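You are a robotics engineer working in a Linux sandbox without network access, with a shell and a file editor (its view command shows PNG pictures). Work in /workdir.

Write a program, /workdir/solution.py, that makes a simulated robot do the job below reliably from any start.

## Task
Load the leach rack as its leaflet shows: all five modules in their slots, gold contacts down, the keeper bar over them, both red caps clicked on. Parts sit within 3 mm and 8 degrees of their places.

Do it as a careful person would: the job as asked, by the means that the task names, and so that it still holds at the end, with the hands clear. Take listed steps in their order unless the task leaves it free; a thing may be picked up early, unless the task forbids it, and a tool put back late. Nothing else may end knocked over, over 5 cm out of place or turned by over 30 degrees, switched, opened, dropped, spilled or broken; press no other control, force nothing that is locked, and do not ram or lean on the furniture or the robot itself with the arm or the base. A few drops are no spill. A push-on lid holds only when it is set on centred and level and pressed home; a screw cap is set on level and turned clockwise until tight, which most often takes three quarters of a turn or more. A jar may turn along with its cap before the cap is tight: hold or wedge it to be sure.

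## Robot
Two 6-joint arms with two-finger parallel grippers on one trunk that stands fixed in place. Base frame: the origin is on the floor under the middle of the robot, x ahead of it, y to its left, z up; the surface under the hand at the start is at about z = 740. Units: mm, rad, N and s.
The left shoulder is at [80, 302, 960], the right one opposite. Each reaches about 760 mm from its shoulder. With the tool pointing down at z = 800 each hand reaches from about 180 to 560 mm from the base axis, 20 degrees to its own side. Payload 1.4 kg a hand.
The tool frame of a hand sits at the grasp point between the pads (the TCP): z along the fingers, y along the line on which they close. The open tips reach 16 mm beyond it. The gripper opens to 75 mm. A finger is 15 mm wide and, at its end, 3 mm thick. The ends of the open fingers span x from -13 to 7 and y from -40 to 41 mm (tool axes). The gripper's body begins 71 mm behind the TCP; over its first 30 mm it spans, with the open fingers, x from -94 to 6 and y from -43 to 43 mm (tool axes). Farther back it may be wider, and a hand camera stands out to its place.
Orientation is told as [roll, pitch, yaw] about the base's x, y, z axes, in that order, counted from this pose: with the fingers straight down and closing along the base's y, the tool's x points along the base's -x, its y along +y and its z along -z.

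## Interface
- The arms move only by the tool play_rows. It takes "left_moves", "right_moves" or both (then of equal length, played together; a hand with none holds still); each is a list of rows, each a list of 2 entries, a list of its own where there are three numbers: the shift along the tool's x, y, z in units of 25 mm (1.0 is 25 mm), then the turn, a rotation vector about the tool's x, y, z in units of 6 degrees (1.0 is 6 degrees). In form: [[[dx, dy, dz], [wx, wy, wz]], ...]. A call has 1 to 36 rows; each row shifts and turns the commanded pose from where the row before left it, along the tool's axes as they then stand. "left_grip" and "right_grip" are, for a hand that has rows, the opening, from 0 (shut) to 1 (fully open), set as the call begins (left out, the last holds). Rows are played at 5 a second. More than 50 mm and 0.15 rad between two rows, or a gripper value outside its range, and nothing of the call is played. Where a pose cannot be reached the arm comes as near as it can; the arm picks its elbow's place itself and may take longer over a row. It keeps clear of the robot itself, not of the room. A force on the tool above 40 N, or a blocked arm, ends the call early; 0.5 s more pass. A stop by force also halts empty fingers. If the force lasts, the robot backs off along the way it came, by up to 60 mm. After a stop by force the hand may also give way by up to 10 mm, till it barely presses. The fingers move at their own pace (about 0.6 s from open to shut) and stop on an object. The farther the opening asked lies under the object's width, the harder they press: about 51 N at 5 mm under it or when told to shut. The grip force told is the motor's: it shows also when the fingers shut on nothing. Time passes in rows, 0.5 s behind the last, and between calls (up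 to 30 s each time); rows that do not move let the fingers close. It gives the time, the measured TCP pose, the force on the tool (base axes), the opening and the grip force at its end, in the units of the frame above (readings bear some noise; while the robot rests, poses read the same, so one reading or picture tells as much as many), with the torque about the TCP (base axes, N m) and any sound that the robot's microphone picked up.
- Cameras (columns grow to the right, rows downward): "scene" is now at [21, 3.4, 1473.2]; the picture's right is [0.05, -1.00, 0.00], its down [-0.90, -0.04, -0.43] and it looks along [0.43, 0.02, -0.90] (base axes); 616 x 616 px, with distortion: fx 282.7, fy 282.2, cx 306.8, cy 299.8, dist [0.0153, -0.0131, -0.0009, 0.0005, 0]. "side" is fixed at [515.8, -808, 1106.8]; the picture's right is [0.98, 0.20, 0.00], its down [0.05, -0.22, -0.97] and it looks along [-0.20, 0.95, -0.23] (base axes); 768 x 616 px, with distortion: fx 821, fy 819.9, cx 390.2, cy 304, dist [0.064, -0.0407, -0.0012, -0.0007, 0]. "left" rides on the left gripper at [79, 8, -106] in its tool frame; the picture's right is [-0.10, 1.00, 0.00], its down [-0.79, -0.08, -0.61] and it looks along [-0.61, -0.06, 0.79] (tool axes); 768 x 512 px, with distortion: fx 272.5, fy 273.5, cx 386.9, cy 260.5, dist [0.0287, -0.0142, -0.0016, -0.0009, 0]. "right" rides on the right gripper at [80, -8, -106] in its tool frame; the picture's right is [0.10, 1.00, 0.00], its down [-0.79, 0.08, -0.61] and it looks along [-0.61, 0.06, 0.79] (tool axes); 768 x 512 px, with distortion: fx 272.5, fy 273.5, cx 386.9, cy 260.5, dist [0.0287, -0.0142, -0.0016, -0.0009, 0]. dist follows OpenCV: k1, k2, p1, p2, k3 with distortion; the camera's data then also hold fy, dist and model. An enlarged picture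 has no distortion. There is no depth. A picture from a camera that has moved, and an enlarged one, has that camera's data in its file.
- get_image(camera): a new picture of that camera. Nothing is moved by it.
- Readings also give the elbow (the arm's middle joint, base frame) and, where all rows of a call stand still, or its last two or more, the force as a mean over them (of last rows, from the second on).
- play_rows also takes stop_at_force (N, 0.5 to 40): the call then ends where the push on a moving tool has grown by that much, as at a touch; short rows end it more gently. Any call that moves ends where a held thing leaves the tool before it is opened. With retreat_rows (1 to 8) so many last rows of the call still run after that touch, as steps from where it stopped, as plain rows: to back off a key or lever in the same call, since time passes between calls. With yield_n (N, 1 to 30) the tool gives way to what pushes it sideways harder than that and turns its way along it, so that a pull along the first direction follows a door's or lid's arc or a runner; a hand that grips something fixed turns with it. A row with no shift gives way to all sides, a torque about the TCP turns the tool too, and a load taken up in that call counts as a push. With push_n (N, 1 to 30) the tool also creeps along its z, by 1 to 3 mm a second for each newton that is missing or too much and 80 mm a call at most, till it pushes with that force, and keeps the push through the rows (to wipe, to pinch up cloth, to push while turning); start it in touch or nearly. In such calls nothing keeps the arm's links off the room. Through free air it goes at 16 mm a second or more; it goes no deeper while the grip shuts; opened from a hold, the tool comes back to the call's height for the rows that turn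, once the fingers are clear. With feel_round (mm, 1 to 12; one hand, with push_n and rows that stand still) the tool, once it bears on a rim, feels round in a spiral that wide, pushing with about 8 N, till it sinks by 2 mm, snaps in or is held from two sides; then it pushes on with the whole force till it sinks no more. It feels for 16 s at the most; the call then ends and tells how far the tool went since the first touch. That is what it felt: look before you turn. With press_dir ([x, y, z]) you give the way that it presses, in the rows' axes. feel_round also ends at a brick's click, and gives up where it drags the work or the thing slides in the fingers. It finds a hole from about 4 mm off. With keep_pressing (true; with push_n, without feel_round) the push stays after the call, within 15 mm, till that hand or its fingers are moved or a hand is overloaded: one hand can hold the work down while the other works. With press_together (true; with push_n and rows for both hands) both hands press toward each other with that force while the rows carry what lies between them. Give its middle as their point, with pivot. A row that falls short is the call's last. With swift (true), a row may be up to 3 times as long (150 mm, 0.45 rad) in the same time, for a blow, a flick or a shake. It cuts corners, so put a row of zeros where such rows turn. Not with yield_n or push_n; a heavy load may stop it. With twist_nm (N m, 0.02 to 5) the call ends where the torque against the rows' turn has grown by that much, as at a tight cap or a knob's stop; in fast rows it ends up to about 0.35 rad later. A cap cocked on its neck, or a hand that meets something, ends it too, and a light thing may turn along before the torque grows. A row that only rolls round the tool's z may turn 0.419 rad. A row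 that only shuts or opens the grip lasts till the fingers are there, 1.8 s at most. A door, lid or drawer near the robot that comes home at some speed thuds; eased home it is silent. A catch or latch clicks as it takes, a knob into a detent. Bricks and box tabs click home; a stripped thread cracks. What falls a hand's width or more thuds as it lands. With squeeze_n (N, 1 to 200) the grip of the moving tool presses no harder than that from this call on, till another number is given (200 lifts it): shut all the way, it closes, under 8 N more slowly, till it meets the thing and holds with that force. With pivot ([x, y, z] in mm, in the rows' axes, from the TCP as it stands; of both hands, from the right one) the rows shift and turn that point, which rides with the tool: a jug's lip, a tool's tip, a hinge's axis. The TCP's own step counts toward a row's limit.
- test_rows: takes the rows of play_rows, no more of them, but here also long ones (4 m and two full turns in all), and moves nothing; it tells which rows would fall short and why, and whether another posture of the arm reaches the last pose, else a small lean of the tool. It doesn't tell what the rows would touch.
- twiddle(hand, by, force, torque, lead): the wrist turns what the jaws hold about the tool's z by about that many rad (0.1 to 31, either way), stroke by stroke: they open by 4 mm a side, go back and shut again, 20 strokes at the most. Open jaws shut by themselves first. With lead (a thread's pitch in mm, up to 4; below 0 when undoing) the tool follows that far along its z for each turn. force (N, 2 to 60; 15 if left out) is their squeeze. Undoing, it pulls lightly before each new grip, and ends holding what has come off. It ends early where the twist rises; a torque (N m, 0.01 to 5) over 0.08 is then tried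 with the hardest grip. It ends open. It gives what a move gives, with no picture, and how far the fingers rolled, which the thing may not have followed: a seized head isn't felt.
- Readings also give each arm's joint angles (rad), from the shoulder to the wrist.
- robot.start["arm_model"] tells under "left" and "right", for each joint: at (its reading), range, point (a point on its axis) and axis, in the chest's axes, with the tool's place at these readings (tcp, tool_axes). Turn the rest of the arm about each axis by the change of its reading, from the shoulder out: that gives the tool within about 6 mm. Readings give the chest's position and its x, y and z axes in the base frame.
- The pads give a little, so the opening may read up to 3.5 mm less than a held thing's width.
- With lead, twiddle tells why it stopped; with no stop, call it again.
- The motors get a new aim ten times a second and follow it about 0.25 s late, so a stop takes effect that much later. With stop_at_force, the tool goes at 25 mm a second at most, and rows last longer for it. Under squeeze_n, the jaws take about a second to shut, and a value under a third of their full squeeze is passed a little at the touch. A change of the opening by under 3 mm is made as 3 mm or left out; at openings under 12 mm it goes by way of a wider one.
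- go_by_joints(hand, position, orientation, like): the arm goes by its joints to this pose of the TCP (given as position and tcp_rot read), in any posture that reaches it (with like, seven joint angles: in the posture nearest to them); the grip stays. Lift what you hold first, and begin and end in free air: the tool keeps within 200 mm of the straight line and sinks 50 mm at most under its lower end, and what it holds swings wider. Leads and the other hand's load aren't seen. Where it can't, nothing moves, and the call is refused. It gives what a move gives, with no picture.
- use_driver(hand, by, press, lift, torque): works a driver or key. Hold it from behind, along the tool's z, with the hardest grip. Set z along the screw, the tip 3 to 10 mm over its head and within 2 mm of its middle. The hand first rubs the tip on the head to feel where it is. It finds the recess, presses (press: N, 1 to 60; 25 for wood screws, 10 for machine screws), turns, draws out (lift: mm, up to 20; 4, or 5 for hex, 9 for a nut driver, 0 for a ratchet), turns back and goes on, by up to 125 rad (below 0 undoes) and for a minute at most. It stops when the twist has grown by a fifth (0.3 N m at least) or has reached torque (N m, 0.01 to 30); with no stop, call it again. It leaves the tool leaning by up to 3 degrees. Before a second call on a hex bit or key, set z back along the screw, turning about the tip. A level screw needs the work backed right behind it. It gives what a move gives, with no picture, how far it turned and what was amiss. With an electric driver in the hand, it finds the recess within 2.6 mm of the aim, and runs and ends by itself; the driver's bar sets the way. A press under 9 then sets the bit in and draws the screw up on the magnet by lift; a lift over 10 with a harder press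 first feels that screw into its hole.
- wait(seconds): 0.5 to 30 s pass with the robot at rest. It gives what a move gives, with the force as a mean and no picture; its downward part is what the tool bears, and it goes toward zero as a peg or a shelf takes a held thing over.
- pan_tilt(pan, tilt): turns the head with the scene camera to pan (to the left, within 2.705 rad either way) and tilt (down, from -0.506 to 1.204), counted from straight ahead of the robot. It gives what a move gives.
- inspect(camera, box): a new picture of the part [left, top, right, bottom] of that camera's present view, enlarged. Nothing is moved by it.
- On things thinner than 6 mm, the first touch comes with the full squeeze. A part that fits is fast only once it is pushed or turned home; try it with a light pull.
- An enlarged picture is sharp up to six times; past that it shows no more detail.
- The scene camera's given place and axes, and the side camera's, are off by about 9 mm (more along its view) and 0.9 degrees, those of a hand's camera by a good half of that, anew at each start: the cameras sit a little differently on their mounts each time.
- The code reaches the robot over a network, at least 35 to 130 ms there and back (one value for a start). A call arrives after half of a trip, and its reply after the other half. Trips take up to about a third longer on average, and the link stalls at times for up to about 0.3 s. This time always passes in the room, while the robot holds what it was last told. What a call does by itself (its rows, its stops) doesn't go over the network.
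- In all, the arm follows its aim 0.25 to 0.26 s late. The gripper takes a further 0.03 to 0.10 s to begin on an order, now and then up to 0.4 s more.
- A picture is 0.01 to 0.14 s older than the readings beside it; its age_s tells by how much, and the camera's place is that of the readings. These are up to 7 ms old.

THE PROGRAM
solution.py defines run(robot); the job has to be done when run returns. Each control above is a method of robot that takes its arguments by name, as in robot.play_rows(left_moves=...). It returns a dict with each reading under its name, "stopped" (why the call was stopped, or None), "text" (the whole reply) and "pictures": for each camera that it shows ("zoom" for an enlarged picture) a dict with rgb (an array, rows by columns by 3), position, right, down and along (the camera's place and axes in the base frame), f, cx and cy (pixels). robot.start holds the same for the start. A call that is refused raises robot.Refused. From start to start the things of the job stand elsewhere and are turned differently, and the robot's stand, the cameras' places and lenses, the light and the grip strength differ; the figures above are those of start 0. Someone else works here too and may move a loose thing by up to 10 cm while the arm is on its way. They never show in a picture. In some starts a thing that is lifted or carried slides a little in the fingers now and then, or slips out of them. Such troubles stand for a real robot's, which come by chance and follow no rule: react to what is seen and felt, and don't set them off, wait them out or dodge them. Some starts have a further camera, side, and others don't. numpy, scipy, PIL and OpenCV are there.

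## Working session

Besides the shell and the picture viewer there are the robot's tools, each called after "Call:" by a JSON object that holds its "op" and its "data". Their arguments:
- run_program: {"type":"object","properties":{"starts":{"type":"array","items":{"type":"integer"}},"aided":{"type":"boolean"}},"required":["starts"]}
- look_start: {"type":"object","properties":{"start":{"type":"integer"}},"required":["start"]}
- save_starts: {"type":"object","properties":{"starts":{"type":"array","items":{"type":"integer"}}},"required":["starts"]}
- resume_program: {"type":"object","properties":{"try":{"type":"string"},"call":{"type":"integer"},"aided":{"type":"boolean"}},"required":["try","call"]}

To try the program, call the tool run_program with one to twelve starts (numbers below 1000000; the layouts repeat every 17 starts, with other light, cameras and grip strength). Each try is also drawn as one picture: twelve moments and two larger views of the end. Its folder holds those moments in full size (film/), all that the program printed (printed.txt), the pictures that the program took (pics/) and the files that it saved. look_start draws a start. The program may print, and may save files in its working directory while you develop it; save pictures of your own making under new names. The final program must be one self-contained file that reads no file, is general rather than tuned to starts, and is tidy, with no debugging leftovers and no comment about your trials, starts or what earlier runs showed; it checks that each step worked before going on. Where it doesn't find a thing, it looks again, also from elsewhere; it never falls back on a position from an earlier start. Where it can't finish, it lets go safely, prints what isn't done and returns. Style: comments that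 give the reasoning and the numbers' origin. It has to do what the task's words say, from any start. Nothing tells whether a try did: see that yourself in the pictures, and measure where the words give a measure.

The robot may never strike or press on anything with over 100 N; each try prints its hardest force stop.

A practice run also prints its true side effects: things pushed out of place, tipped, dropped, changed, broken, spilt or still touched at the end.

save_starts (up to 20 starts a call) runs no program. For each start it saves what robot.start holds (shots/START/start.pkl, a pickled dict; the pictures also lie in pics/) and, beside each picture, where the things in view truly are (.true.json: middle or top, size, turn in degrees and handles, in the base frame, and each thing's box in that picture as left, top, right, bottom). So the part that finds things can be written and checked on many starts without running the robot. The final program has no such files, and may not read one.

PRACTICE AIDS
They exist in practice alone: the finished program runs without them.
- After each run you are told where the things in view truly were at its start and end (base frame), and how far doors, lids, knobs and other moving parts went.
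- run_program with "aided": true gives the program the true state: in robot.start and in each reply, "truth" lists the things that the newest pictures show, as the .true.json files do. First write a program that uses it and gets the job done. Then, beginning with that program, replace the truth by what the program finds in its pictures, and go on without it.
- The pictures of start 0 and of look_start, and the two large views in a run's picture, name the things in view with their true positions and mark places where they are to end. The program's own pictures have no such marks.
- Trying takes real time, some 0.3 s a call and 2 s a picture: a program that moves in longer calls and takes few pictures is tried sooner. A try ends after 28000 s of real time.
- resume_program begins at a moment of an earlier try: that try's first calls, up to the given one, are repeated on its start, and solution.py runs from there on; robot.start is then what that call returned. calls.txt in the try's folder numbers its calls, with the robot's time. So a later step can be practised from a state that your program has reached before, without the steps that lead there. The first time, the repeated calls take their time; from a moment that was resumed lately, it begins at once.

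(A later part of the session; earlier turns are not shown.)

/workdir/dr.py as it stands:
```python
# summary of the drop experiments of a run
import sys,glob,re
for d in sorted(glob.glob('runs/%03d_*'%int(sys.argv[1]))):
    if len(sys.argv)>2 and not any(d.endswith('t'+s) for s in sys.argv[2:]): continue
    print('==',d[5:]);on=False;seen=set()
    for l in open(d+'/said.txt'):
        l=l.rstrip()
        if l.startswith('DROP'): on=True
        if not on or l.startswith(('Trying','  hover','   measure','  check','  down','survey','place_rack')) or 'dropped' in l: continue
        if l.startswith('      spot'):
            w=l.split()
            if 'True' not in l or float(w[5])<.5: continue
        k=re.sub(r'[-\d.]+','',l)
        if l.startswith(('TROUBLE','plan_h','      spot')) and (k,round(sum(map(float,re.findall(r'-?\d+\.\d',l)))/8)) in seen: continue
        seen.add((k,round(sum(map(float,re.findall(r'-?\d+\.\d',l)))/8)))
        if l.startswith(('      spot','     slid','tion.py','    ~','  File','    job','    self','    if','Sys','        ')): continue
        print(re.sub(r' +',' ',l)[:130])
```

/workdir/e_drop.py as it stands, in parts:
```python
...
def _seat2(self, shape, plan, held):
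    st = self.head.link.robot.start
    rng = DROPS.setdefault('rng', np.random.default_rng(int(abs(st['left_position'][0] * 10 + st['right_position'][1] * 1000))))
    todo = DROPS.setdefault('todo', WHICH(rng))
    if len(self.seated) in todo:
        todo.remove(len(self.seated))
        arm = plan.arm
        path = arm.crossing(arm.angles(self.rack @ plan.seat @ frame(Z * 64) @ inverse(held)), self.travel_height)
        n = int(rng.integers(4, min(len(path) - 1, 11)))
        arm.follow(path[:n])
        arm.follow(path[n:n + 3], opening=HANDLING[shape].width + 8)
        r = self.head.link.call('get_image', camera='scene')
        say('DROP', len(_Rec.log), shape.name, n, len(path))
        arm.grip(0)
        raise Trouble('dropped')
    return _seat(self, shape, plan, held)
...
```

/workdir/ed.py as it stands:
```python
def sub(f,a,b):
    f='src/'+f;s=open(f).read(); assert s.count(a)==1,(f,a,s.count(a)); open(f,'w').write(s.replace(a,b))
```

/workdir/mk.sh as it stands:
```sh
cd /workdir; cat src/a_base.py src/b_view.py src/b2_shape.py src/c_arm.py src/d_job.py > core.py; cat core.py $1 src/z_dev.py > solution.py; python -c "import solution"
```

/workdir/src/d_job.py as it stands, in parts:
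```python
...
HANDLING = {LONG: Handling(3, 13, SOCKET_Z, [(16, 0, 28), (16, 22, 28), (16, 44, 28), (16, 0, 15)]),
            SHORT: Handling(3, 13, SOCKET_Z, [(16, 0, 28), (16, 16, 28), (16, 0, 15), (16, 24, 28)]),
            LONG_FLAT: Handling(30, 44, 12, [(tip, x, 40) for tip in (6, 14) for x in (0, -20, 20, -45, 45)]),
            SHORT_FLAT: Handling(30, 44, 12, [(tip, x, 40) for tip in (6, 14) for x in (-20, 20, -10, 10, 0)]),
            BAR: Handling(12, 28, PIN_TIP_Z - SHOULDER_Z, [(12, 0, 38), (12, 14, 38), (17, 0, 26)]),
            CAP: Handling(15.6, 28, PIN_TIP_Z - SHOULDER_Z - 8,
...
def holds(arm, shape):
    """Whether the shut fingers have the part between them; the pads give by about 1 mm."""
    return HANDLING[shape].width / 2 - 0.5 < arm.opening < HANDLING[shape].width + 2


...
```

View /workdir/v/a.png

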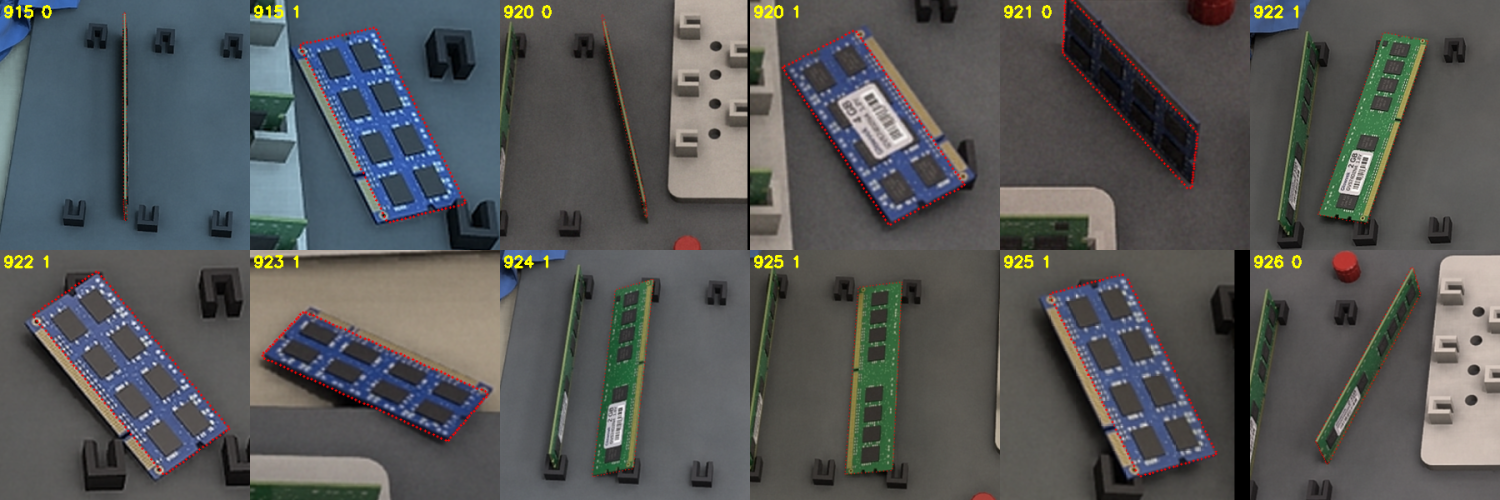

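```bash
cd /workdir && python - <<'E'
from ed import sub
sub('d_job.py','''    """Whether the shut fingers have the part between them; the pads give by about 1 mm."""
    return HANDLING[shape].width / 2 - 0.5 < arm.opening < HANDLING[shape].width + 2
''','''    """Whether the shut fingers have the part between them; the pads give by about 1 mm, and it may be tilted."""
    return 0.7 * HANDLING[shape].width - 1.1 < arm.opening < HANDLING[shape].width + 2
''')
E
sed -i 's/^WHICH = .*/WHICH = lambda rng: [int(rng.integers(3, 5)), 5, int(rng.integers(6, 8))]/; s/^STOP_AT = .*/STOP_AT = 9/' e_drop.py
sed -i 's/n = int(rng.integers(4, min(len(path) - 1, 11)))/n = int(rng.integers(4, max(5, min(len(path) - 4, 11))))/' e_drop.py
sh mk.sh e_drop.py; sed -n 1,254p src/c_arm.py | sed -n 60,254p
```

```text
        self.robot = robot
        self.sounds, self.out_of_step = collections.Counter(), set()

    def call(self, control, **arguments):
        reply = getattr(self.robot, control)(**arguments)
        for line in reply.get("text", "").splitlines():
            if line.startswith("heard"):
                self.sounds.update(re.findall(r"\w+", line))
        return reply

    def picture(self, camera, box=None):
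        if box is None:
            return self.call("get_image", camera=camera)["pictures"][camera]
        return self.call("inspect", camera=camera, box=box)["pictures"]["zoom"]


class Arm:
    """One arm. Poses are true ones: the motors' angles plus offsets found with the hand camera."""

    def __init__(self, link, side):
        self.link, self.side = link, side
        self.sign = 1 if side == "left" else -1
        start = link.robot.start
        chest = frame(start["chest position"], Rotation.from_matrix(np.array(start["chest axes"]).T).as_matrix())
        self.chain = Chain(start["arm_model"][side], chest)
        self.offsets = np.zeros(6)
        self.mount = MOUNTS[side]
        self.lens = View(start["pictures"][side], self.mount)
        self.lag = {1: FRICTION_LAG.copy(), -1: -FRICTION_LAG}      # by the side a joint comes from
        self.take_reading(start)
        self.wanted, self.aim, self.sides = self.motors, self.motors, np.ones(6)
        self.command = self.chain.pose(self.aim)

    def take_reading(self, reply):
        self.reply = reply
        turn = Rotation.from_euler("xyz", reply[self.side + "_tcp_rot"]).as_matrix() @ pointing_down(0, 0)
        read = frame(reply[self.side + "_position"], turn)
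        self.motors = self.chain.solve(read, np.array(reply[self.side + "_joint angles"])[JOINTS])[0]
        self.opening = reply[self.side + "_grip_width"]

    @property
    def pose(self):
        return self.chain.pose(self.motors + self.offsets)

    @property
    def hand(self):
        return gripper(round(self.opening)), self.pose

    def angles(self, goal):
        """Motor angles that truly put the tool there."""
        q, error = self.chain.solve(goal, self.chain.zero)
        if error > 3:
            q, error = self.chain.solve(goal, self.motors + self.offsets)
        if error > 3:
            raise Trouble(f"the {self.side} arm does not reach {goal[:3, 3].round()}")
        return q - self.offsets

    def play(self, aims, opening=None, **options):
        """Play rows through these motor angles; long legs are cut into rows of allowed length."""
        rows = []
        for aim in aims:
            count = 1
            while True:
                poses = [self.command] + [self.chain.pose(q) for q in np.linspace(self.aim, aim, count + 1)[1:]]
                steps = np.array([gap(a, b) for a, b in zip(poses, poses[1:])])
                excess = max(np.linalg.norm(steps[:, :3], axis=1).max() / ROW_MM,
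                             np.linalg.norm(steps[:, 3:], axis=1).max() / ROW_RAD)
                if excess <= 1:
                    break
                count = int(count * excess) + 1
            rows += [[list(step[:3] / 25), list(step[3:] / (6 * DEG))] for step in steps]
            self.aim, self.command = np.array(aim), poses[-1]
        if opening is not None:
            options[self.side + "_grip"] = opening / FULL_OPENING
        for first in range(0, len(rows), 36):
            self.take_reading(self.link.call("play_rows", **{self.side + "_moves": rows[first:first + 36]}, **options))
            if self.reply["stopped"]:
                self.wanted = self.aim = self.motors
                self.command = self.chain.pose(self.aim)
                self.link.out_of_step.update(("left", "right"))
                return False
        return True

    def get_in_step(self):
        """Rows are steps from the commanded pose, which a stop leaves uncertain in both arms; this sets it anew."""
        if self.side in self.link.out_of_step:
            turn = Rotation.from_matrix(self.command[:3, :3] @ pointing_down(0, 0).T)
            try:
                self.take_reading(self.link.call(
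                    "go_by_joints", hand=self.side, position=list(self.command[:3, 3]),
                    orientation=list(turn.as_euler("xyz")), like=list(np.insert(self.aim, 2, 0))))
            except self.link.robot.Refused:
                return      # the learnt lags take up the few millimetres that are left
            if not self.reply["stopped"]:
                self.link.out_of_step.remove(self.side)

    def follow(self, path, opening=None, **options):
        """Go through these motor angles, aiming beyond each by the lag that friction will cause."""
        aims, last = [], self.wanted
        for q in path:
            sides = np.where(np.abs(q - last) > 0.002, np.sign(last - q), self.sides)
            if (sides != self.sides).any():
                self.sides = sides
                aims.append(last - self.lags())
            aims.append(q - self.lags())
            last = q
        self.wanted = last
        if not self.play(aims + aims[-1:], opening, **options):
            raise Trouble(f"the {self.side} arm was stopped: {self.reply['stopped']}")

    def lags(self):
        return np.where(self.sides > 0, self.lag[1], self.lag[-1])

    def grip(self, opening, **options):
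        self.play([self.aim], opening, **options)

    def line(self, start, shift, count):
        """Motor angles along a straight shift from the angles start, in count legs."""
        pose, path = self.chain.pose(start + self.offsets), [start + self.offsets]
        for part in np.arange(1, count + 1) / count:
            path.append(self.chain.solve(shifted(pose, shift * part), path[-1])[0])
        return [q - self.offsets for q in path[1:]]

    def slide(self, shift, step=12.0, **options):
        self.follow(self.line(self.wanted, shift, int(np.linalg.norm(shift) / step) + 1), **options)

    def crossing(self, end, height):
        """Motor angles for the way up to that height, across, and down to the angles end."""
        def raised(q):
            rise = height - self.chain.pose(q + self.offsets)[2, 3]
            return [q] + (self.line(q, Z * rise, int(rise / 20) + 1) if rise > 1 else [])

        up, down = raised(self.wanted), raised(end)
        count = int(np.abs(down[-1] - up[-1]).max() / 0.1) + 2
        across = [raised(q)[-1] for q in np.linspace(up[-1], down[-1], count)[1:-1]]
        return up[1:] + across + down[::-1]

    def approach(self, goal, run_up=30.0, height=None, opening=None):
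        """Come down on the goal so that every joint arrives on the move and from a known side."""
        end = self.angles(goal)
        lead = self.line(end, Z * run_up, 1)[0] - end
        # Joints that a plain descent hardly turns get a run of their own, early in the descent.
        extra = np.where(lead < -0.002, -1, 1) * np.maximum(FRICTION_LAG + 0.016 - np.abs(lead), 0)
        top = end + lead + extra
        height = height or self.chain.pose(top + self.offsets)[2, 3]
        self.follow(self.crossing(top, height)
                    + [end + lead * 2 / 3 + extra / 2, end + lead / 3 + extra / 6, end], opening)
        for side in (1, -1):
            self.lag[side] += np.where(self.sides == side, 0.3 * np.clip(self.motors - end, -0.01, 0.01), 0)

    def press(self, force):
        """Aim so far beyond the present pose that the joints' springs push straight down with this force."""
        jacobian = self.chain.jacobian(self.wanted + self.offsets)[1]
        give = -force * jacobian[2] / 1000 / STIFFNESS
        if not self.play([self.wanted - self.lags() + give] * 2):
            raise Trouble(f"the {self.side} arm was stopped: {self.reply['stopped']}")

    def picture(self, points=None):
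        """A view from the hand camera, enlarged round these points if any are given."""
        box = None if points is None else zoom_box(self.lens, self.pose @ self.mount, points, 3)
        picture = self.link.picture(self.side, box)
        return View(picture, self.pose @ self.mount, [self.hand])


def zoom_box(lens, pose, points, most):
    """A box round the points with the picture's proportions, enlarging so many times at the most."""
    pixels = np.clip(lens.pixels(points, pose), 0, lens.size)
    low, high = pixels.min(0), pixels.max(0)
    size = lens.size * np.clip(((high - low) / lens.size).max(), 1 / most, 1)
    corner = np.clip((low + high - size) / 2, 0, lens.size - size)
    return [int(v) for v in np.r_[corner, corner + size]]


class Head:
    """The scene camera, turned once toward the work and then left still."""

    def __init__(self, link):
        self.link = link
        self.error = np.eye(4)

    def turn_to(self, point):
        toward = point - np.array(self.link.robot.start["pictures"]["scene"]["position"])
        tilt = np.arctan2(-toward[2], np.hypot(*toward[:2]))
        self.link.call("pan_tilt", pan=float(np.arctan2(toward[1], toward[0])), tilt=float(min(tilt, 1.2)))
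        picture = self.link.picture("scene")
        self.lens = View(picture, given_pose(picture))

    def picture(self, points):
        picture = self.link.picture("scene", zoom_box(self.lens, self.lens.pose @ self.error, points, 6))
        return View(picture, given_pose(picture) @ self.error)


def square(middle, half):
    return np.asarray(middle) + np.array([[1, 1, 0], [1, -1, 0], [-1, 1, 0], [-1, -1, 0]]) * half
```

Call:
{"op": "run_program", "data": {"starts": [915,925,927,928,929,930]}}

```text
start 915: the program ran to its end; ended at 426 s after 250 calls; force stops 0; side effects: none; picture: runs/041_start915/film.png
truly, at the start (base frame, mm): scrap module middle [440.0, 5.0, 764.0], turned 0.0 degrees; laptop scrap module middle [480.0, -260.0, 763.0], turned 0.0 degrees; scrap module middle [440.0, 50.0, 764.0], turned 0.0 degrees; laptop scrap module middle [480.0, -305.0, 763.0], turned 0.0 degrees; scrap module middle [440.0, 95.0, 764.0], turned 0.0 degrees; keeper bar middle [470.0, -362.0, 762.0], turned -90.0 degrees; post cap middle [329.0, 43.0, 757.0], turned -137.0 degrees; post cap middle [551.0, -309.0, 756.0], turned -28.0 degrees; folded scrub top middle [459.0, -574.0, 769.0], turned -89.0 degrees; folded scrub top middle [476.0, -569.0, 749.0], turned -91.0 degrees; blue scrub top middle [470.0, 335.0, 758.0], its own corners (two of the hem, then the upper outer ends) [[387.0, 531.0, 742.0], [254.0, 180.0, 741.0], [563.0, 114.0, 741.0], [531.0, 613.0, 747.0]], the middle of its top edge [585.0, 335.0, 752.0], 38% lying open; rack kit board middle [440.0, -130.0, 749.0], turned -90.0 degrees; leach rack middle [470.0, -130.0, 776.0], turned -90.0 degrees
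truly, at the end (base frame, mm): scrap module middle [514.0, -131.0, 771.0], turned 90.0 degrees; laptop scrap module middle [448.0, -131.0, 771.0], turned 90.0 degrees; scrap module middle [470.0, -131.0, 771.0], turned 90.0 degrees; laptop scrap module middle [492.0, -131.0, 771.0], turned 90.0 degrees; scrap module middle [426.0, -131.0, 771.0], turned 90.0 degrees; keeper bar middle [470.0, -131.0, 801.0], turned -90.0 degrees; post cap middle [538.0, -130.0, 803.0], turned 143.0 degrees; post cap middle [402.0, -130.0, 803.0], turned 16.0 degrees; folded scrub top middle [459.0, -574.0, 769.0], turned -89.0 degrees; blue scrub top middle [470.0, 335.0, 758.0], its own corners (two of the hem, then the upper outer ends) [[387.0, 531.0, 742.0], [254.0, 180.0, 741.0], [562.0, 114.0, 740.0], [531.0, 613.0, 747.0]], the middle of its top edge [585.0, 335.0, 752.0], 38% lying open; folded scrub top middle [476.0, -569.0, 749.0], turned -91.0 degrees; rack kit board middle [440.0, -130.0, 749.0], turned -90.0 degrees; leach rack middle [470.0, -130.0, 776.0], turned -90.0 degrees
Trying again: dropped.
Trying again: the keeper bar is not where it was.
Trying again: dropped.
  [223 heard: thud]
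Trying again: dropped.
The rack is loaded: five modules, the keeper bar and both caps.

start 925: the program ran to its end; ended at 532 s after 294 calls; force stops 0; side effects: none; picture: runs/041_start925/film.png
truly, at the start (base frame, mm): scrap module middle [390.0, 55.0, 764.0], turned 0.0 degrees; laptop scrap module middle [430.0, -210.0, 763.0], turned 0.0 degrees; scrap module middle [390.0, 100.0, 764.0], turned 0.0 degrees; laptop scrap module middle [430.0, -255.0, 763.0], turned 0.0 degrees; scrap module middle [390.0, 145.0, 764.0], turned 0.0 degrees; keeper bar middle [420.0, -312.0, 762.0], turned -90.0 degrees; post cap middle [512.0, 20.0, 757.0], turned 178.0 degrees; post cap middle [305.0, 2.0, 757.0], turned 110.0 degrees; rack kit board middle [390.0, -80.0, 749.0], turned -90.0 degrees; leach rack middle [420.0, -80.0, 776.0], turned -90.0 degrees; blue scrub top middle [420.0, 385.0, 758.0], its own corners (two of the hem, then the upper outer ends) [[337.0, 581.0, 742.0], [204.0, 230.0, 741.0], [513.0, 164.0, 741.0], [481.0, 663.0, 747.0]], the middle of its top edge [535.0, 385.0, 752.0], 38% lying open; leach rack leaflet middle [641.0, -70.0, 873.0], turned -89.0 degrees
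truly, at the end (base frame, mm): scrap module middle [464.0, -80.0, 771.0], turned 90.0 degrees; laptop scrap module middle [442.0, -81.0, 771.0], turned 90.0 degrees; scrap module middle [420.0, -80.0, 771.0], turned 90.0 degrees; laptop scrap module middle [398.0, -80.0, 771.0], turned 90.0 degrees; scrap module middle [376.0, -81.0, 771.0], turned -90.0 degrees; keeper bar middle [419.0, -80.0, 801.0], turned -90.0 degrees; post cap middle [352.0, -80.0, 804.0], turned 174.0 degrees; post cap middle [488.0, -80.0, 804.0], turned -176.0 degrees; blue scrub top middle [420.0, 385.0, 758.0], its own corners (two of the hem, then the upper outer ends) [[337.0, 581.0, 742.0], [204.0, 230.0, 741.0], [512.0, 164.0, 740.0], [481.0, 663.0, 747.0]], the middle of its top edge [535.0, 385.0, 752.0], 38% lying open; folded scrub top middle [409.0, -524.0, 769.0], turned -89.0 degrees; folded scrub top middle [426.0, -519.0, 749.0], turned -91.0 degrees; green scrub top middle [667.0, 404.0, 757.0], its own corners (two of the hem, then the upper outer ends) [[889.0, 212.0, 742.0], [825.0, 588.0, 742.0], [562.0, 677.0, 747.0], [575.0, 200.0, 744.0]], the middle of its top edge [552.0, 414.0, 742.0], 37% lying open; rack kit board middle [390.0, -80.0, 749.0], turned -90.0 degrees; leach rack middle [420.0, -80.0, 776.0], turned -90.0 degrees
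Trying again: dropped.
  [192 heard: thud]
Trying again: dropped.
Trying again: the fingers missed the keeper bar.
  [245 heard: thud]
Trying again: dropped.
The rack is loaded: five modules, the keeper bar and both caps.

start 927: the program ran to its end; ended at 515 s after 304 calls; force stops 0; side effects: none; picture: runs/041_start927/film.png
truly, at the start (base frame, mm): scrap module middle [440.0, 155.0, 764.0], turned 0.0 degrees; laptop scrap module middle [480.0, -110.0, 763.0], turned 0.0 degrees; scrap module middle [440.0, 200.0, 764.0], turned 0.0 degrees; laptop scrap module middle [480.0, -155.0, 763.0], turned 0.0 degrees; scrap module middle [440.0, 245.0, 764.0], turned 0.0 degrees; keeper bar middle [470.0, -212.0, 762.0], turned -90.0 degrees; post cap middle [346.0, 58.0, 757.0], turned 60.0 degrees; post cap middle [359.0, 8.0, 756.0], turned -62.0 degrees; folded scrub top middle [459.0, -424.0, 769.0], turned -89.0 degrees; folded scrub top middle [476.0, -419.0, 749.0], turned -91.0 degrees; rack kit board middle [440.0, 20.0, 749.0], turned -90.0 degrees; blue scrub top middle [470.0, 485.0, 758.0], its own corners (two of the hem, then the upper outer ends) [[387.0, 681.0, 742.0], [254.0, 330.0, 741.0], [563.0, 264.0, 741.0], [531.0, 763.0, 747.0]], the middle of its top edge [585.0, 486.0, 752.0], 38% lying open; leach rack middle [470.0, 20.0, 776.0], turned -90.0 degrees
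truly, at the end (base frame, mm): scrap module middle [515.0, 19.0, 771.0], turned -90.0 degrees; laptop scrap module middle [449.0, 20.0, 771.0], turned 90.0 degrees; scrap module middle [470.0, 20.0, 771.0], turned -90.0 degrees; laptop scrap module middle [493.0, 20.0, 771.0], turned 90.0 degrees; scrap module middle [426.0, 20.0, 771.0], turned -90.0 degrees; keeper bar middle [470.0, 20.0, 801.0], turned -90.0 degrees; post cap middle [402.0, 20.0, 804.0], turned 100.0 degrees; post cap middle [538.0, 20.0, 804.0], turned -92.0 degrees; folded scrub top middle [459.0, -424.0, 769.0], turned -89.0 degrees; blue scrub top middle [470.0, 485.0, 758.0], its own corners (two of the hem, then the upper outer ends) [[387.0, 681.0, 742.0], [254.0, 330.0, 741.0], [561.0, 263.0, 740.0], [531.0, 763.0, 747.0]], the middle of its top edge [585.0, 486.0, 752.0], 38% lying open; folded scrub top middle [476.0, -419.0, 749.0], turned -91.0 degrees
Trying again: dropped.
Trying again: dropped.
  [268 heard: thud]
Trying again: dropped.
The rack is loaded: five modules, the keeper bar and both caps.

start 928: the program ran to its end; ended at 659 s after 340 calls; force stops 0; side effects: none; picture: runs/041_start928/film.png
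truly, at the start (base frame, mm): scrap module middle [440.0, 105.0, 764.0], turned 0.0 degrees; laptop scrap module middle [480.0, -160.0, 763.0], turned 0.0 degrees; scrap module middle [440.0, 150.0, 764.0], turned 0.0 degrees; laptop scrap module middle [480.0, -205.0, 763.0], turned 0.0 degrees; scrap module middle [440.0, 195.0, 764.0], turned 0.0 degrees; keeper bar middle [492.0, -263.0, 762.0], turned 99.0 degrees; post cap middle [354.0, -85.0, 756.0], turned -126.0 degrees; post cap middle [362.0, -148.0, 756.0], turned -117.0 degrees; folded scrub top middle [459.0, -474.0, 769.0], turned -89.0 degrees; folded scrub top middle [476.0, -469.0, 749.0], turned -91.0 degrees; blue scrub top middle [470.0, 435.0, 758.0], its own corners (two of the hem, then the upper outer ends) [[387.0, 631.0, 742.0], [254.0, 280.0, 741.0], [563.0, 214.0, 741.0], [531.0, 713.0, 747.0]], the middle of its top edge [585.0, 436.0, 752.0], 38% lying open; rack kit board middle [440.0, -30.0, 749.0], turned -90.0 degrees; leach rack middle [470.0, -30.0, 776.0], turned -90.0 degrees; leach rack leaflet middle [698.0, 7.0, 873.0], turned -92.0 degrees
truly, at the end (base frame, mm): scrap module middle [514.0, -31.0, 771.0], turned -90.0 degrees; laptop scrap module middle [448.0, -30.0, 771.0], turned -90.0 degrees; scrap module middle [470.0, -30.0, 771.0], turned -90.0 degrees; laptop scrap module middle [492.0, -31.0, 771.0], turned 90.0 degrees; scrap module middle [426.0, -30.0, 771.0], turned -90.0 degrees; keeper bar middle [470.0, -31.0, 801.0], turned 90.0 degrees; post cap middle [402.0, -30.0, 804.0], turned -90.0 degrees; post cap middle [538.0, -30.0, 804.0], turned -48.0 degrees; blue scrub top middle [470.0, 435.0, 758.0], its own corners (two of the hem, then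 the upper outer ends) [[387.0, 631.0, 742.0], [254.0, 280.0, 741.0], [562.0, 214.0, 740.0], [531.0, 713.0, 747.0]], the middle of its top edge [585.0, 436.0, 752.0], 38% lying open; folded scrub top middle [459.0, -474.0, 769.0], turned -89.0 degrees; folded scrub top middle [476.0, -469.0, 749.0], turned -91.0 degrees
Trying again: dropped.
Trying again: dropped.
  [239 heard: thud]
Trying again: dropped.
The rack is loaded: five modules, the keeper bar and both caps.

start 929: the program ran to its end; ended at 632 s after 357 calls; force stops 0; side effects: none; picture: runs/041_start929/film.png
truly, at the start (base frame, mm): scrap module middle [490.0, 105.0, 764.0], turned 0.0 degrees; laptop scrap module middle [530.0, -160.0, 763.0], turned 0.0 degrees; scrap module middle [490.0, 150.0, 764.0], turned 0.0 degrees; laptop scrap module middle [530.0, -205.0, 763.0], turned 0.0 degrees; scrap module middle [490.0, 195.0, 764.0], turned 0.0 degrees; keeper bar middle [356.0, -128.0, 762.0], turned 15.0 degrees; post cap middle [457.0, -200.0, 756.0], turned 125.0 degrees; post cap middle [340.0, -261.0, 748.0], turned -123.0 degrees; rack kit board middle [490.0, -30.0, 749.0], turned -90.0 degrees; leach rack middle [520.0, -30.0, 776.0], turned -90.0 degrees; blue scrub top middle [520.0, 435.0, 758.0], its own corners (two of the hem, then the upper outer ends) [[437.0, 631.0, 742.0], [304.0, 280.0, 741.0], [612.0, 214.0, 741.0], [581.0, 713.0, 747.0]], the middle of its top edge [635.0, 436.0, 752.0], 38% lying open
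truly, at the end (base frame, mm): scrap module middle [530.0, -33.0, 771.0], turned 90.0 degrees; laptop scrap module middle [464.0, -33.0, 771.0], turned 90.0 degrees; scrap module middle [486.0, -33.0, 771.0], turned -90.0 degrees; laptop scrap module middle [508.0, -32.0, 771.0], turned 90.0 degrees; scrap module middle [442.0, -32.0, 771.0], turned -90.0 degrees; keeper bar middle [486.0, -33.0, 801.0], turned -90.0 degrees; post cap middle [418.0, -33.0, 804.0], turned -137.0 degrees; post cap middle [554.0, -33.0, 804.0], turned -99.0 degrees; folded scrub top middle [509.0, -474.0, 769.0], turned -89.0 degrees; blue scrub top middle [520.0, 435.0, 758.0], its own corners (two of the hem, then the upper outer ends) [[437.0, 631.0, 742.0], [304.0, 280.0, 741.0], [611.0, 214.0, 740.0], [581.0, 713.0, 747.0]], the middle of its top edge [635.0, 436.0, 752.0], 38% lying open; folded scrub top middle [526.0, -469.0, 749.0], turned -91.0 degrees
Trying again: dropped.
Trying again: dropped.
Trying again: dropped.
Trying again: the cap is not where it was.
The rack is loaded: five modules, the keeper bar and both caps.

start 930: the program ran to its end; ended at 543 s after 298 calls; force stops 0; side effects: none; picture: runs/041_start930/film.png
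truly, at the start (base frame, mm): scrap module middle [440.0, 205.0, 764.0], turned 0.0 degrees; laptop scrap module middle [480.0, -60.0, 763.0], turned 0.0 degrees; scrap module middle [440.0, 250.0, 764.0], turned 0.0 degrees; laptop scrap module middle [480.0, -105.0, 763.0], turned 0.0 degrees; scrap module middle [440.0, 295.0, 764.0], turned 0.0 degrees; keeper bar middle [306.0, -59.0, 762.0], turned 175.0 degrees; post cap middle [558.0, -102.0, 756.0], turned 65.0 degrees; post cap middle [525.0, -153.0, 756.0], turned 80.0 degrees; folded scrub top middle [459.0, -374.0, 769.0], turned -89.0 degrees; folded scrub top middle [476.0, -369.0, 749.0], turned -91.0 degrees; rack kit board middle [440.0, 70.0, 749.0], turned -90.0 degrees; leach rack middle [470.0, 70.0, 776.0], turned -90.0 degrees; blue scrub top middle [470.0, 535.0, 758.0], its own corners (two of the hem, then the upper outer ends) [[387.0, 731.0, 742.0], [254.0, 380.0, 741.0], [562.0, 314.0, 741.0], [531.0, 813.0, 747.0]], the middle of its top edge [585.0, 536.0, 752.0], 38% lying open
truly, at the end (base frame, mm): scrap module middle [514.0, 72.0, 772.0], turned -90.0 degrees; laptop scrap module middle [448.0, 72.0, 772.0], turned -90.0 degrees; scrap module middle [470.0, 71.0, 772.0], turned -89.0 degrees; laptop scrap module middle [492.0, 72.0, 772.0], turned 90.0 degrees; scrap module middle [426.0, 72.0, 772.0], turned -89.0 degrees; keeper bar middle [469.0, 72.0, 802.0], turned -89.0 degrees; post cap middle [538.0, 72.0, 804.0], turned 69.0 degrees; post cap middle [402.0, 71.0, 804.0], turned 105.0 degrees; folded scrub top middle [459.0, -374.0, 769.0], turned -89.0 degrees; folded scrub top middle [476.0, -369.0, 749.0], turned -91.0 degrees; blue scrub top middle [470.0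, 535.0, 758.0], its own corners (two of the hem, then the upper outer ends) [[387.0, 731.0, 742.0], [254.0, 380.0, 741.0], [562.0, 314.0, 740.0], [531.0, 813.0, 747.0]], the middle of its top edge [585.0, 536.0, 752.0], 38% lying open
Trying again: dropped.
Trying again: the fingers missed the short module.
  [209 heard: thud]
Trying again: dropped.
Trying again: dropped.
The rack is loaded: five modules, the keeper bar and both caps.
```

View /workdir/runs/041_start929/film.png

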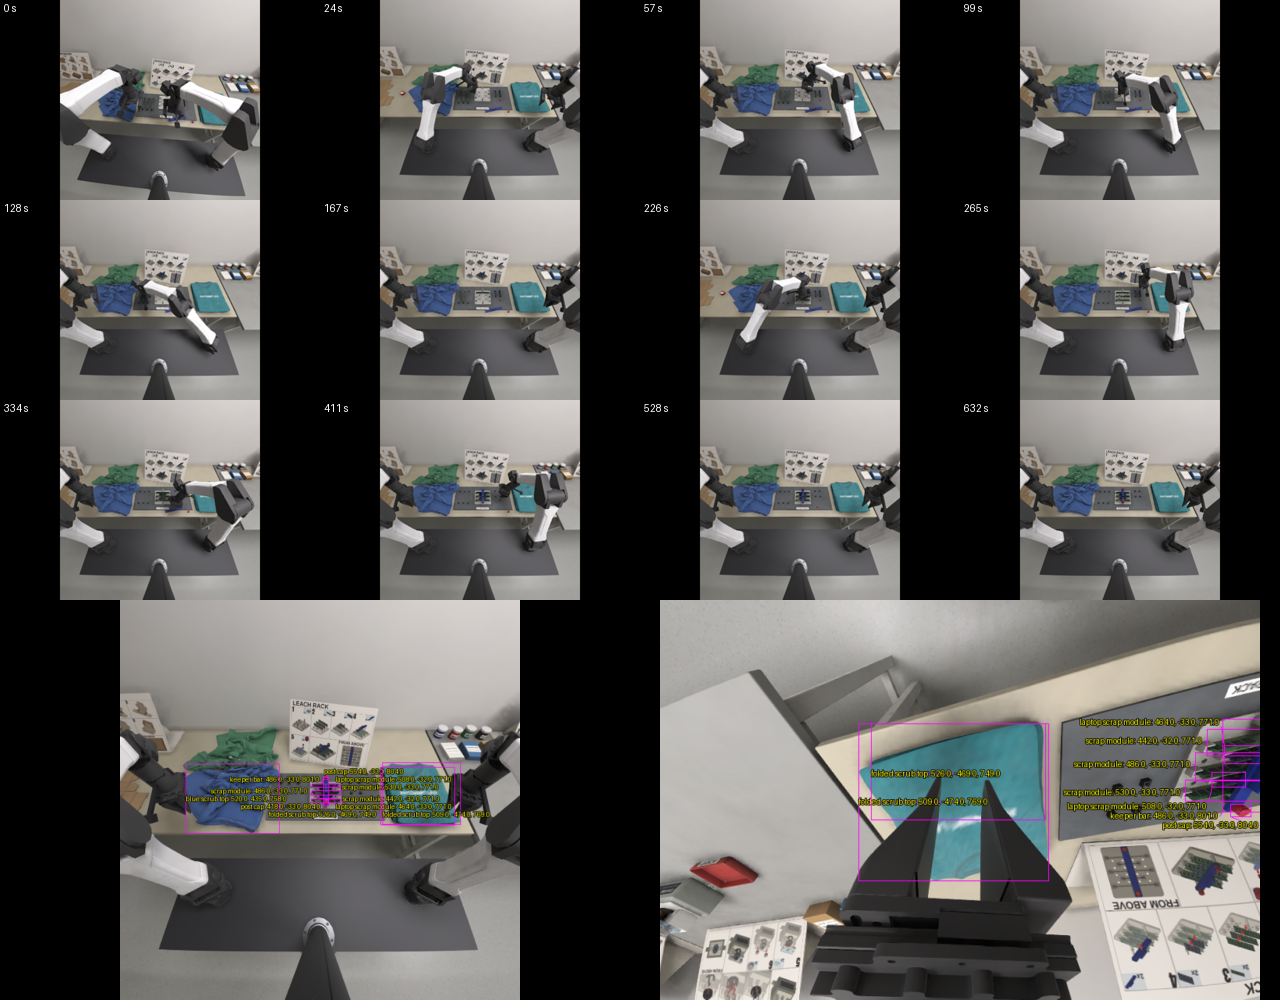

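```bash
cd /workdir && python dr.py 41 915 925 930 | grep -v "^ take\|^ press" | cut -c1-120 | head -90
```

```text
== 041_start915
DROP 123 short module 4 19
short module right 0.56 [ 479. -262. 747.] lean 12 [-3.7 0. 32.6] 28 yaws -2 90 2
keeper bar right 0.51 [ 466. -362. 747.] lean 12 [-3.7 0. 28.6] 38 yaws 0 0 2
TROUBLE 150 the keeper bar is not where it was
keeper bar right 0.6 [ 403. -380. 747.] lean 12 [-3.7 0. 28.6] 38 yaws 0 0 2
DROP 165 keeper bar 4 12
keeper bar right 0.6 [ 402. -376. 747.] lean 12 [-3.7 0. 28.6] 38 yaws 3 0 2
cap right 1.38 [327. 43. 747.] lean 22 [-4.1 0. 22. ] 36 yaws 107 30 12
 attitude [ 1. 0.02 0. 0.91 0.06 0. -0.64]
 [209 heard: snap]
cap right 1.25 [ 547. -309. 747.] lean 12 [-3.7 0. 21.6] 36 yaws -13 30 12
 attitude [ 0.92 0.01 0. 0.77 0.13 0. -0.52]
 [223 heard: thud]
DROP 224 cap 6 13
cap right 1.19 [ 534. -275. 747.] lean 12 [-3.7 0. 21.6] 36 yaws -11 30 12
 attitude [ 1. 0.01 0. 0.77 0.13 0. -0.52]
 [245 heard: snap]
The rack is loaded: five modules, the keeper bar and both caps.
== 041_start925
DROP 126 short module 9 17
short module right 1.58 [ 435. -215. 750.] lean -10 [23.2 4.5 18.1] 40 yaws -123 -91 1
 near 0.96 [0.4 -1.2 -0.9 9.1 -1.3 -0.6]
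 sunk [-0.0 0.4 2.6 2.8 0.1 -0.6] [-1.2, 0.4, 8.0]
 opening 28.7
plan_handover 17 s 3.6 [298.2 -112.4 746.3 -2.8 1.7 -91.6]
short module left 3.64 [ 298. -112. 746.] lean 12 [-23.7 0. 22.6] 40 yaws -92 28 1
 near 0.93 [0.4 -1.4 -0.1 2.6 0.2 0.2]
 sunk [2.2 0.0 6.9 0.7 -0.9 -0.3] [0.3, -1.5, 4.6]
 opening 28.9
short module right 1.64 [405. 6. 871.] lean 22 [-20.1 0. 33. ] 28 yaws 41 90 2
 opening 2.2
keeper bar right 0.53 [ 420. -310. 745.] lean 12 [-3.7 0. 28.6] 38 yaws 0 0 2
 [192 heard: thud]
DROP 193 keeper bar 6 11
keeper bar right 0.52 [ 428. -276. 745.] lean 12 [-3.7 0. 28.6] 38 yaws 0 0 2
TROUBLE 211 the fingers missed the keeper bar
keeper bar right 0.66 [ 365. -276. 745.] lean 12 [-3.7 0. 28.6] 38 yaws 0 0 2
cap right 1.34 [304. 4. 745.] lean 12 [-3.7 0. 21.6] 36 yaws 63 60 12
 attitude [ 1. 0.02 0. 0.89 0.06 0. -0.55]
 [245 heard: thud]
DROP 246 cap 6 12
cap right 1.33 [332. -2. 745.] lean 12 [-3.7 0. 21.6] 36 yaws -14 60 12
 attitude [ 0.98 0.02 0. 0.88 0.13 0. -0.55]
 [267 heard: snap]
cap left 1.53 [510. 23. 745.] lean 22 [-4.1 0. 22. ] 36 yaws -27 -30 12
 attitude [ 1. 0.02 0. 0.97 0.1 0. -0.64]
 [289 heard: snap]
The rack is loaded: five modules, the keeper bar and both caps.
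== 041_start930
DROP 111 short module 7 25
short module right 2.28 [ 485. -106. 749.] lean 32 [-4.4 0. 32.9] 28 yaws 0 90 2
short module right 3.09 [478. -18. 753.] lean 21 [16.2 7.7 24.8] 40 yaws -3 90 1
 near 0.95 [-0.6 -0.5 0.1 -0.9 1.3 -0.2]
 sunk [0.5 -0.8 4.9 0.1 -0.2 0.1] [-5.7, -2.9, 5.2]
 opening 0.0
TROUBLE 151 the fingers missed the short module
plan_handover 5 s 4.4 [477.3 -27.4 748.6 0.1 -0.0 -8.8]
short module right 4.41 [477. -27. 749.] lean 12 [16.3 0. 30.6] 40 yaws -9 168 1
 near 0.93 [-0.7 -0.3 -0.0 -0.2 -1.4 0.2]
 sunk [1.8 -1.1 11.5 -0.3 -0.8 0.1] [-0.6, 0.4, 1.2]
 opening 28.6
short module left 1.54 [409. -12. 876.] lean 22 [-20.1 0. 33. ] 28 yaws 1 -90 2
 opening 2.1
keeper bar left 0.68 [309. -59. 749.] lean 12 [-3.7 0. 28.6] 38 yaws -95 0 2
 [209 heard: thud]
DROP 210 keeper bar 6 17
keeper bar left 0.7 [323. -50. 749.] lean 12 [-3.7 0. 28.6] 38 yaws -87 0 2
cap right 3.23 [ 561. -103. 749.] lean 42 [-4.6 0. 25.7] 36 yaws 26 30 12
 attitude [ 1. 0.01 0. 0.95 0.06 0. -0.78]
 [257 heard: snap]
cap right 1.49 [ 528. -154. 749.] lean 22 [-4.1 0. 22. ] 36 yaws 24 30 12
 attitude [ 0.94 0.01 0. 0.83 0.07 0. -0.62]
DROP 272 cap 4 11
cap right 1.49 [ 526. -155. 749.] lean 22 [-4.1 0. 22. ] 36 yaws 5 30 12
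 attitude [ 1. 0.01 0. 0.88 0.08 0. -0.62]
 [293 heard: snap]
The rack is loaded: five modules, the keeper bar and both caps.
```

```bash
cd /workdir && sed -i 's/^WHICH = .*/WHICH = lambda rng: [int(rng.integers(0, 8))]/' e_drop.py
sed -i 's/n = int(rng.integers(4, max(5, min(len(path) - 4, 11))))/n = int(rng.integers(len(path) * 0.55, len(path) - 3))/' e_drop.py
sh mk.sh e_drop.py; grep -n "n = int\|WHICH =" e_drop.py
```

```text
13:        n = int(rng.integers(len(path) * 0.55, len(path) - 3))
33:WHICH = lambda rng: [int(rng.integers(0, 8))]
```

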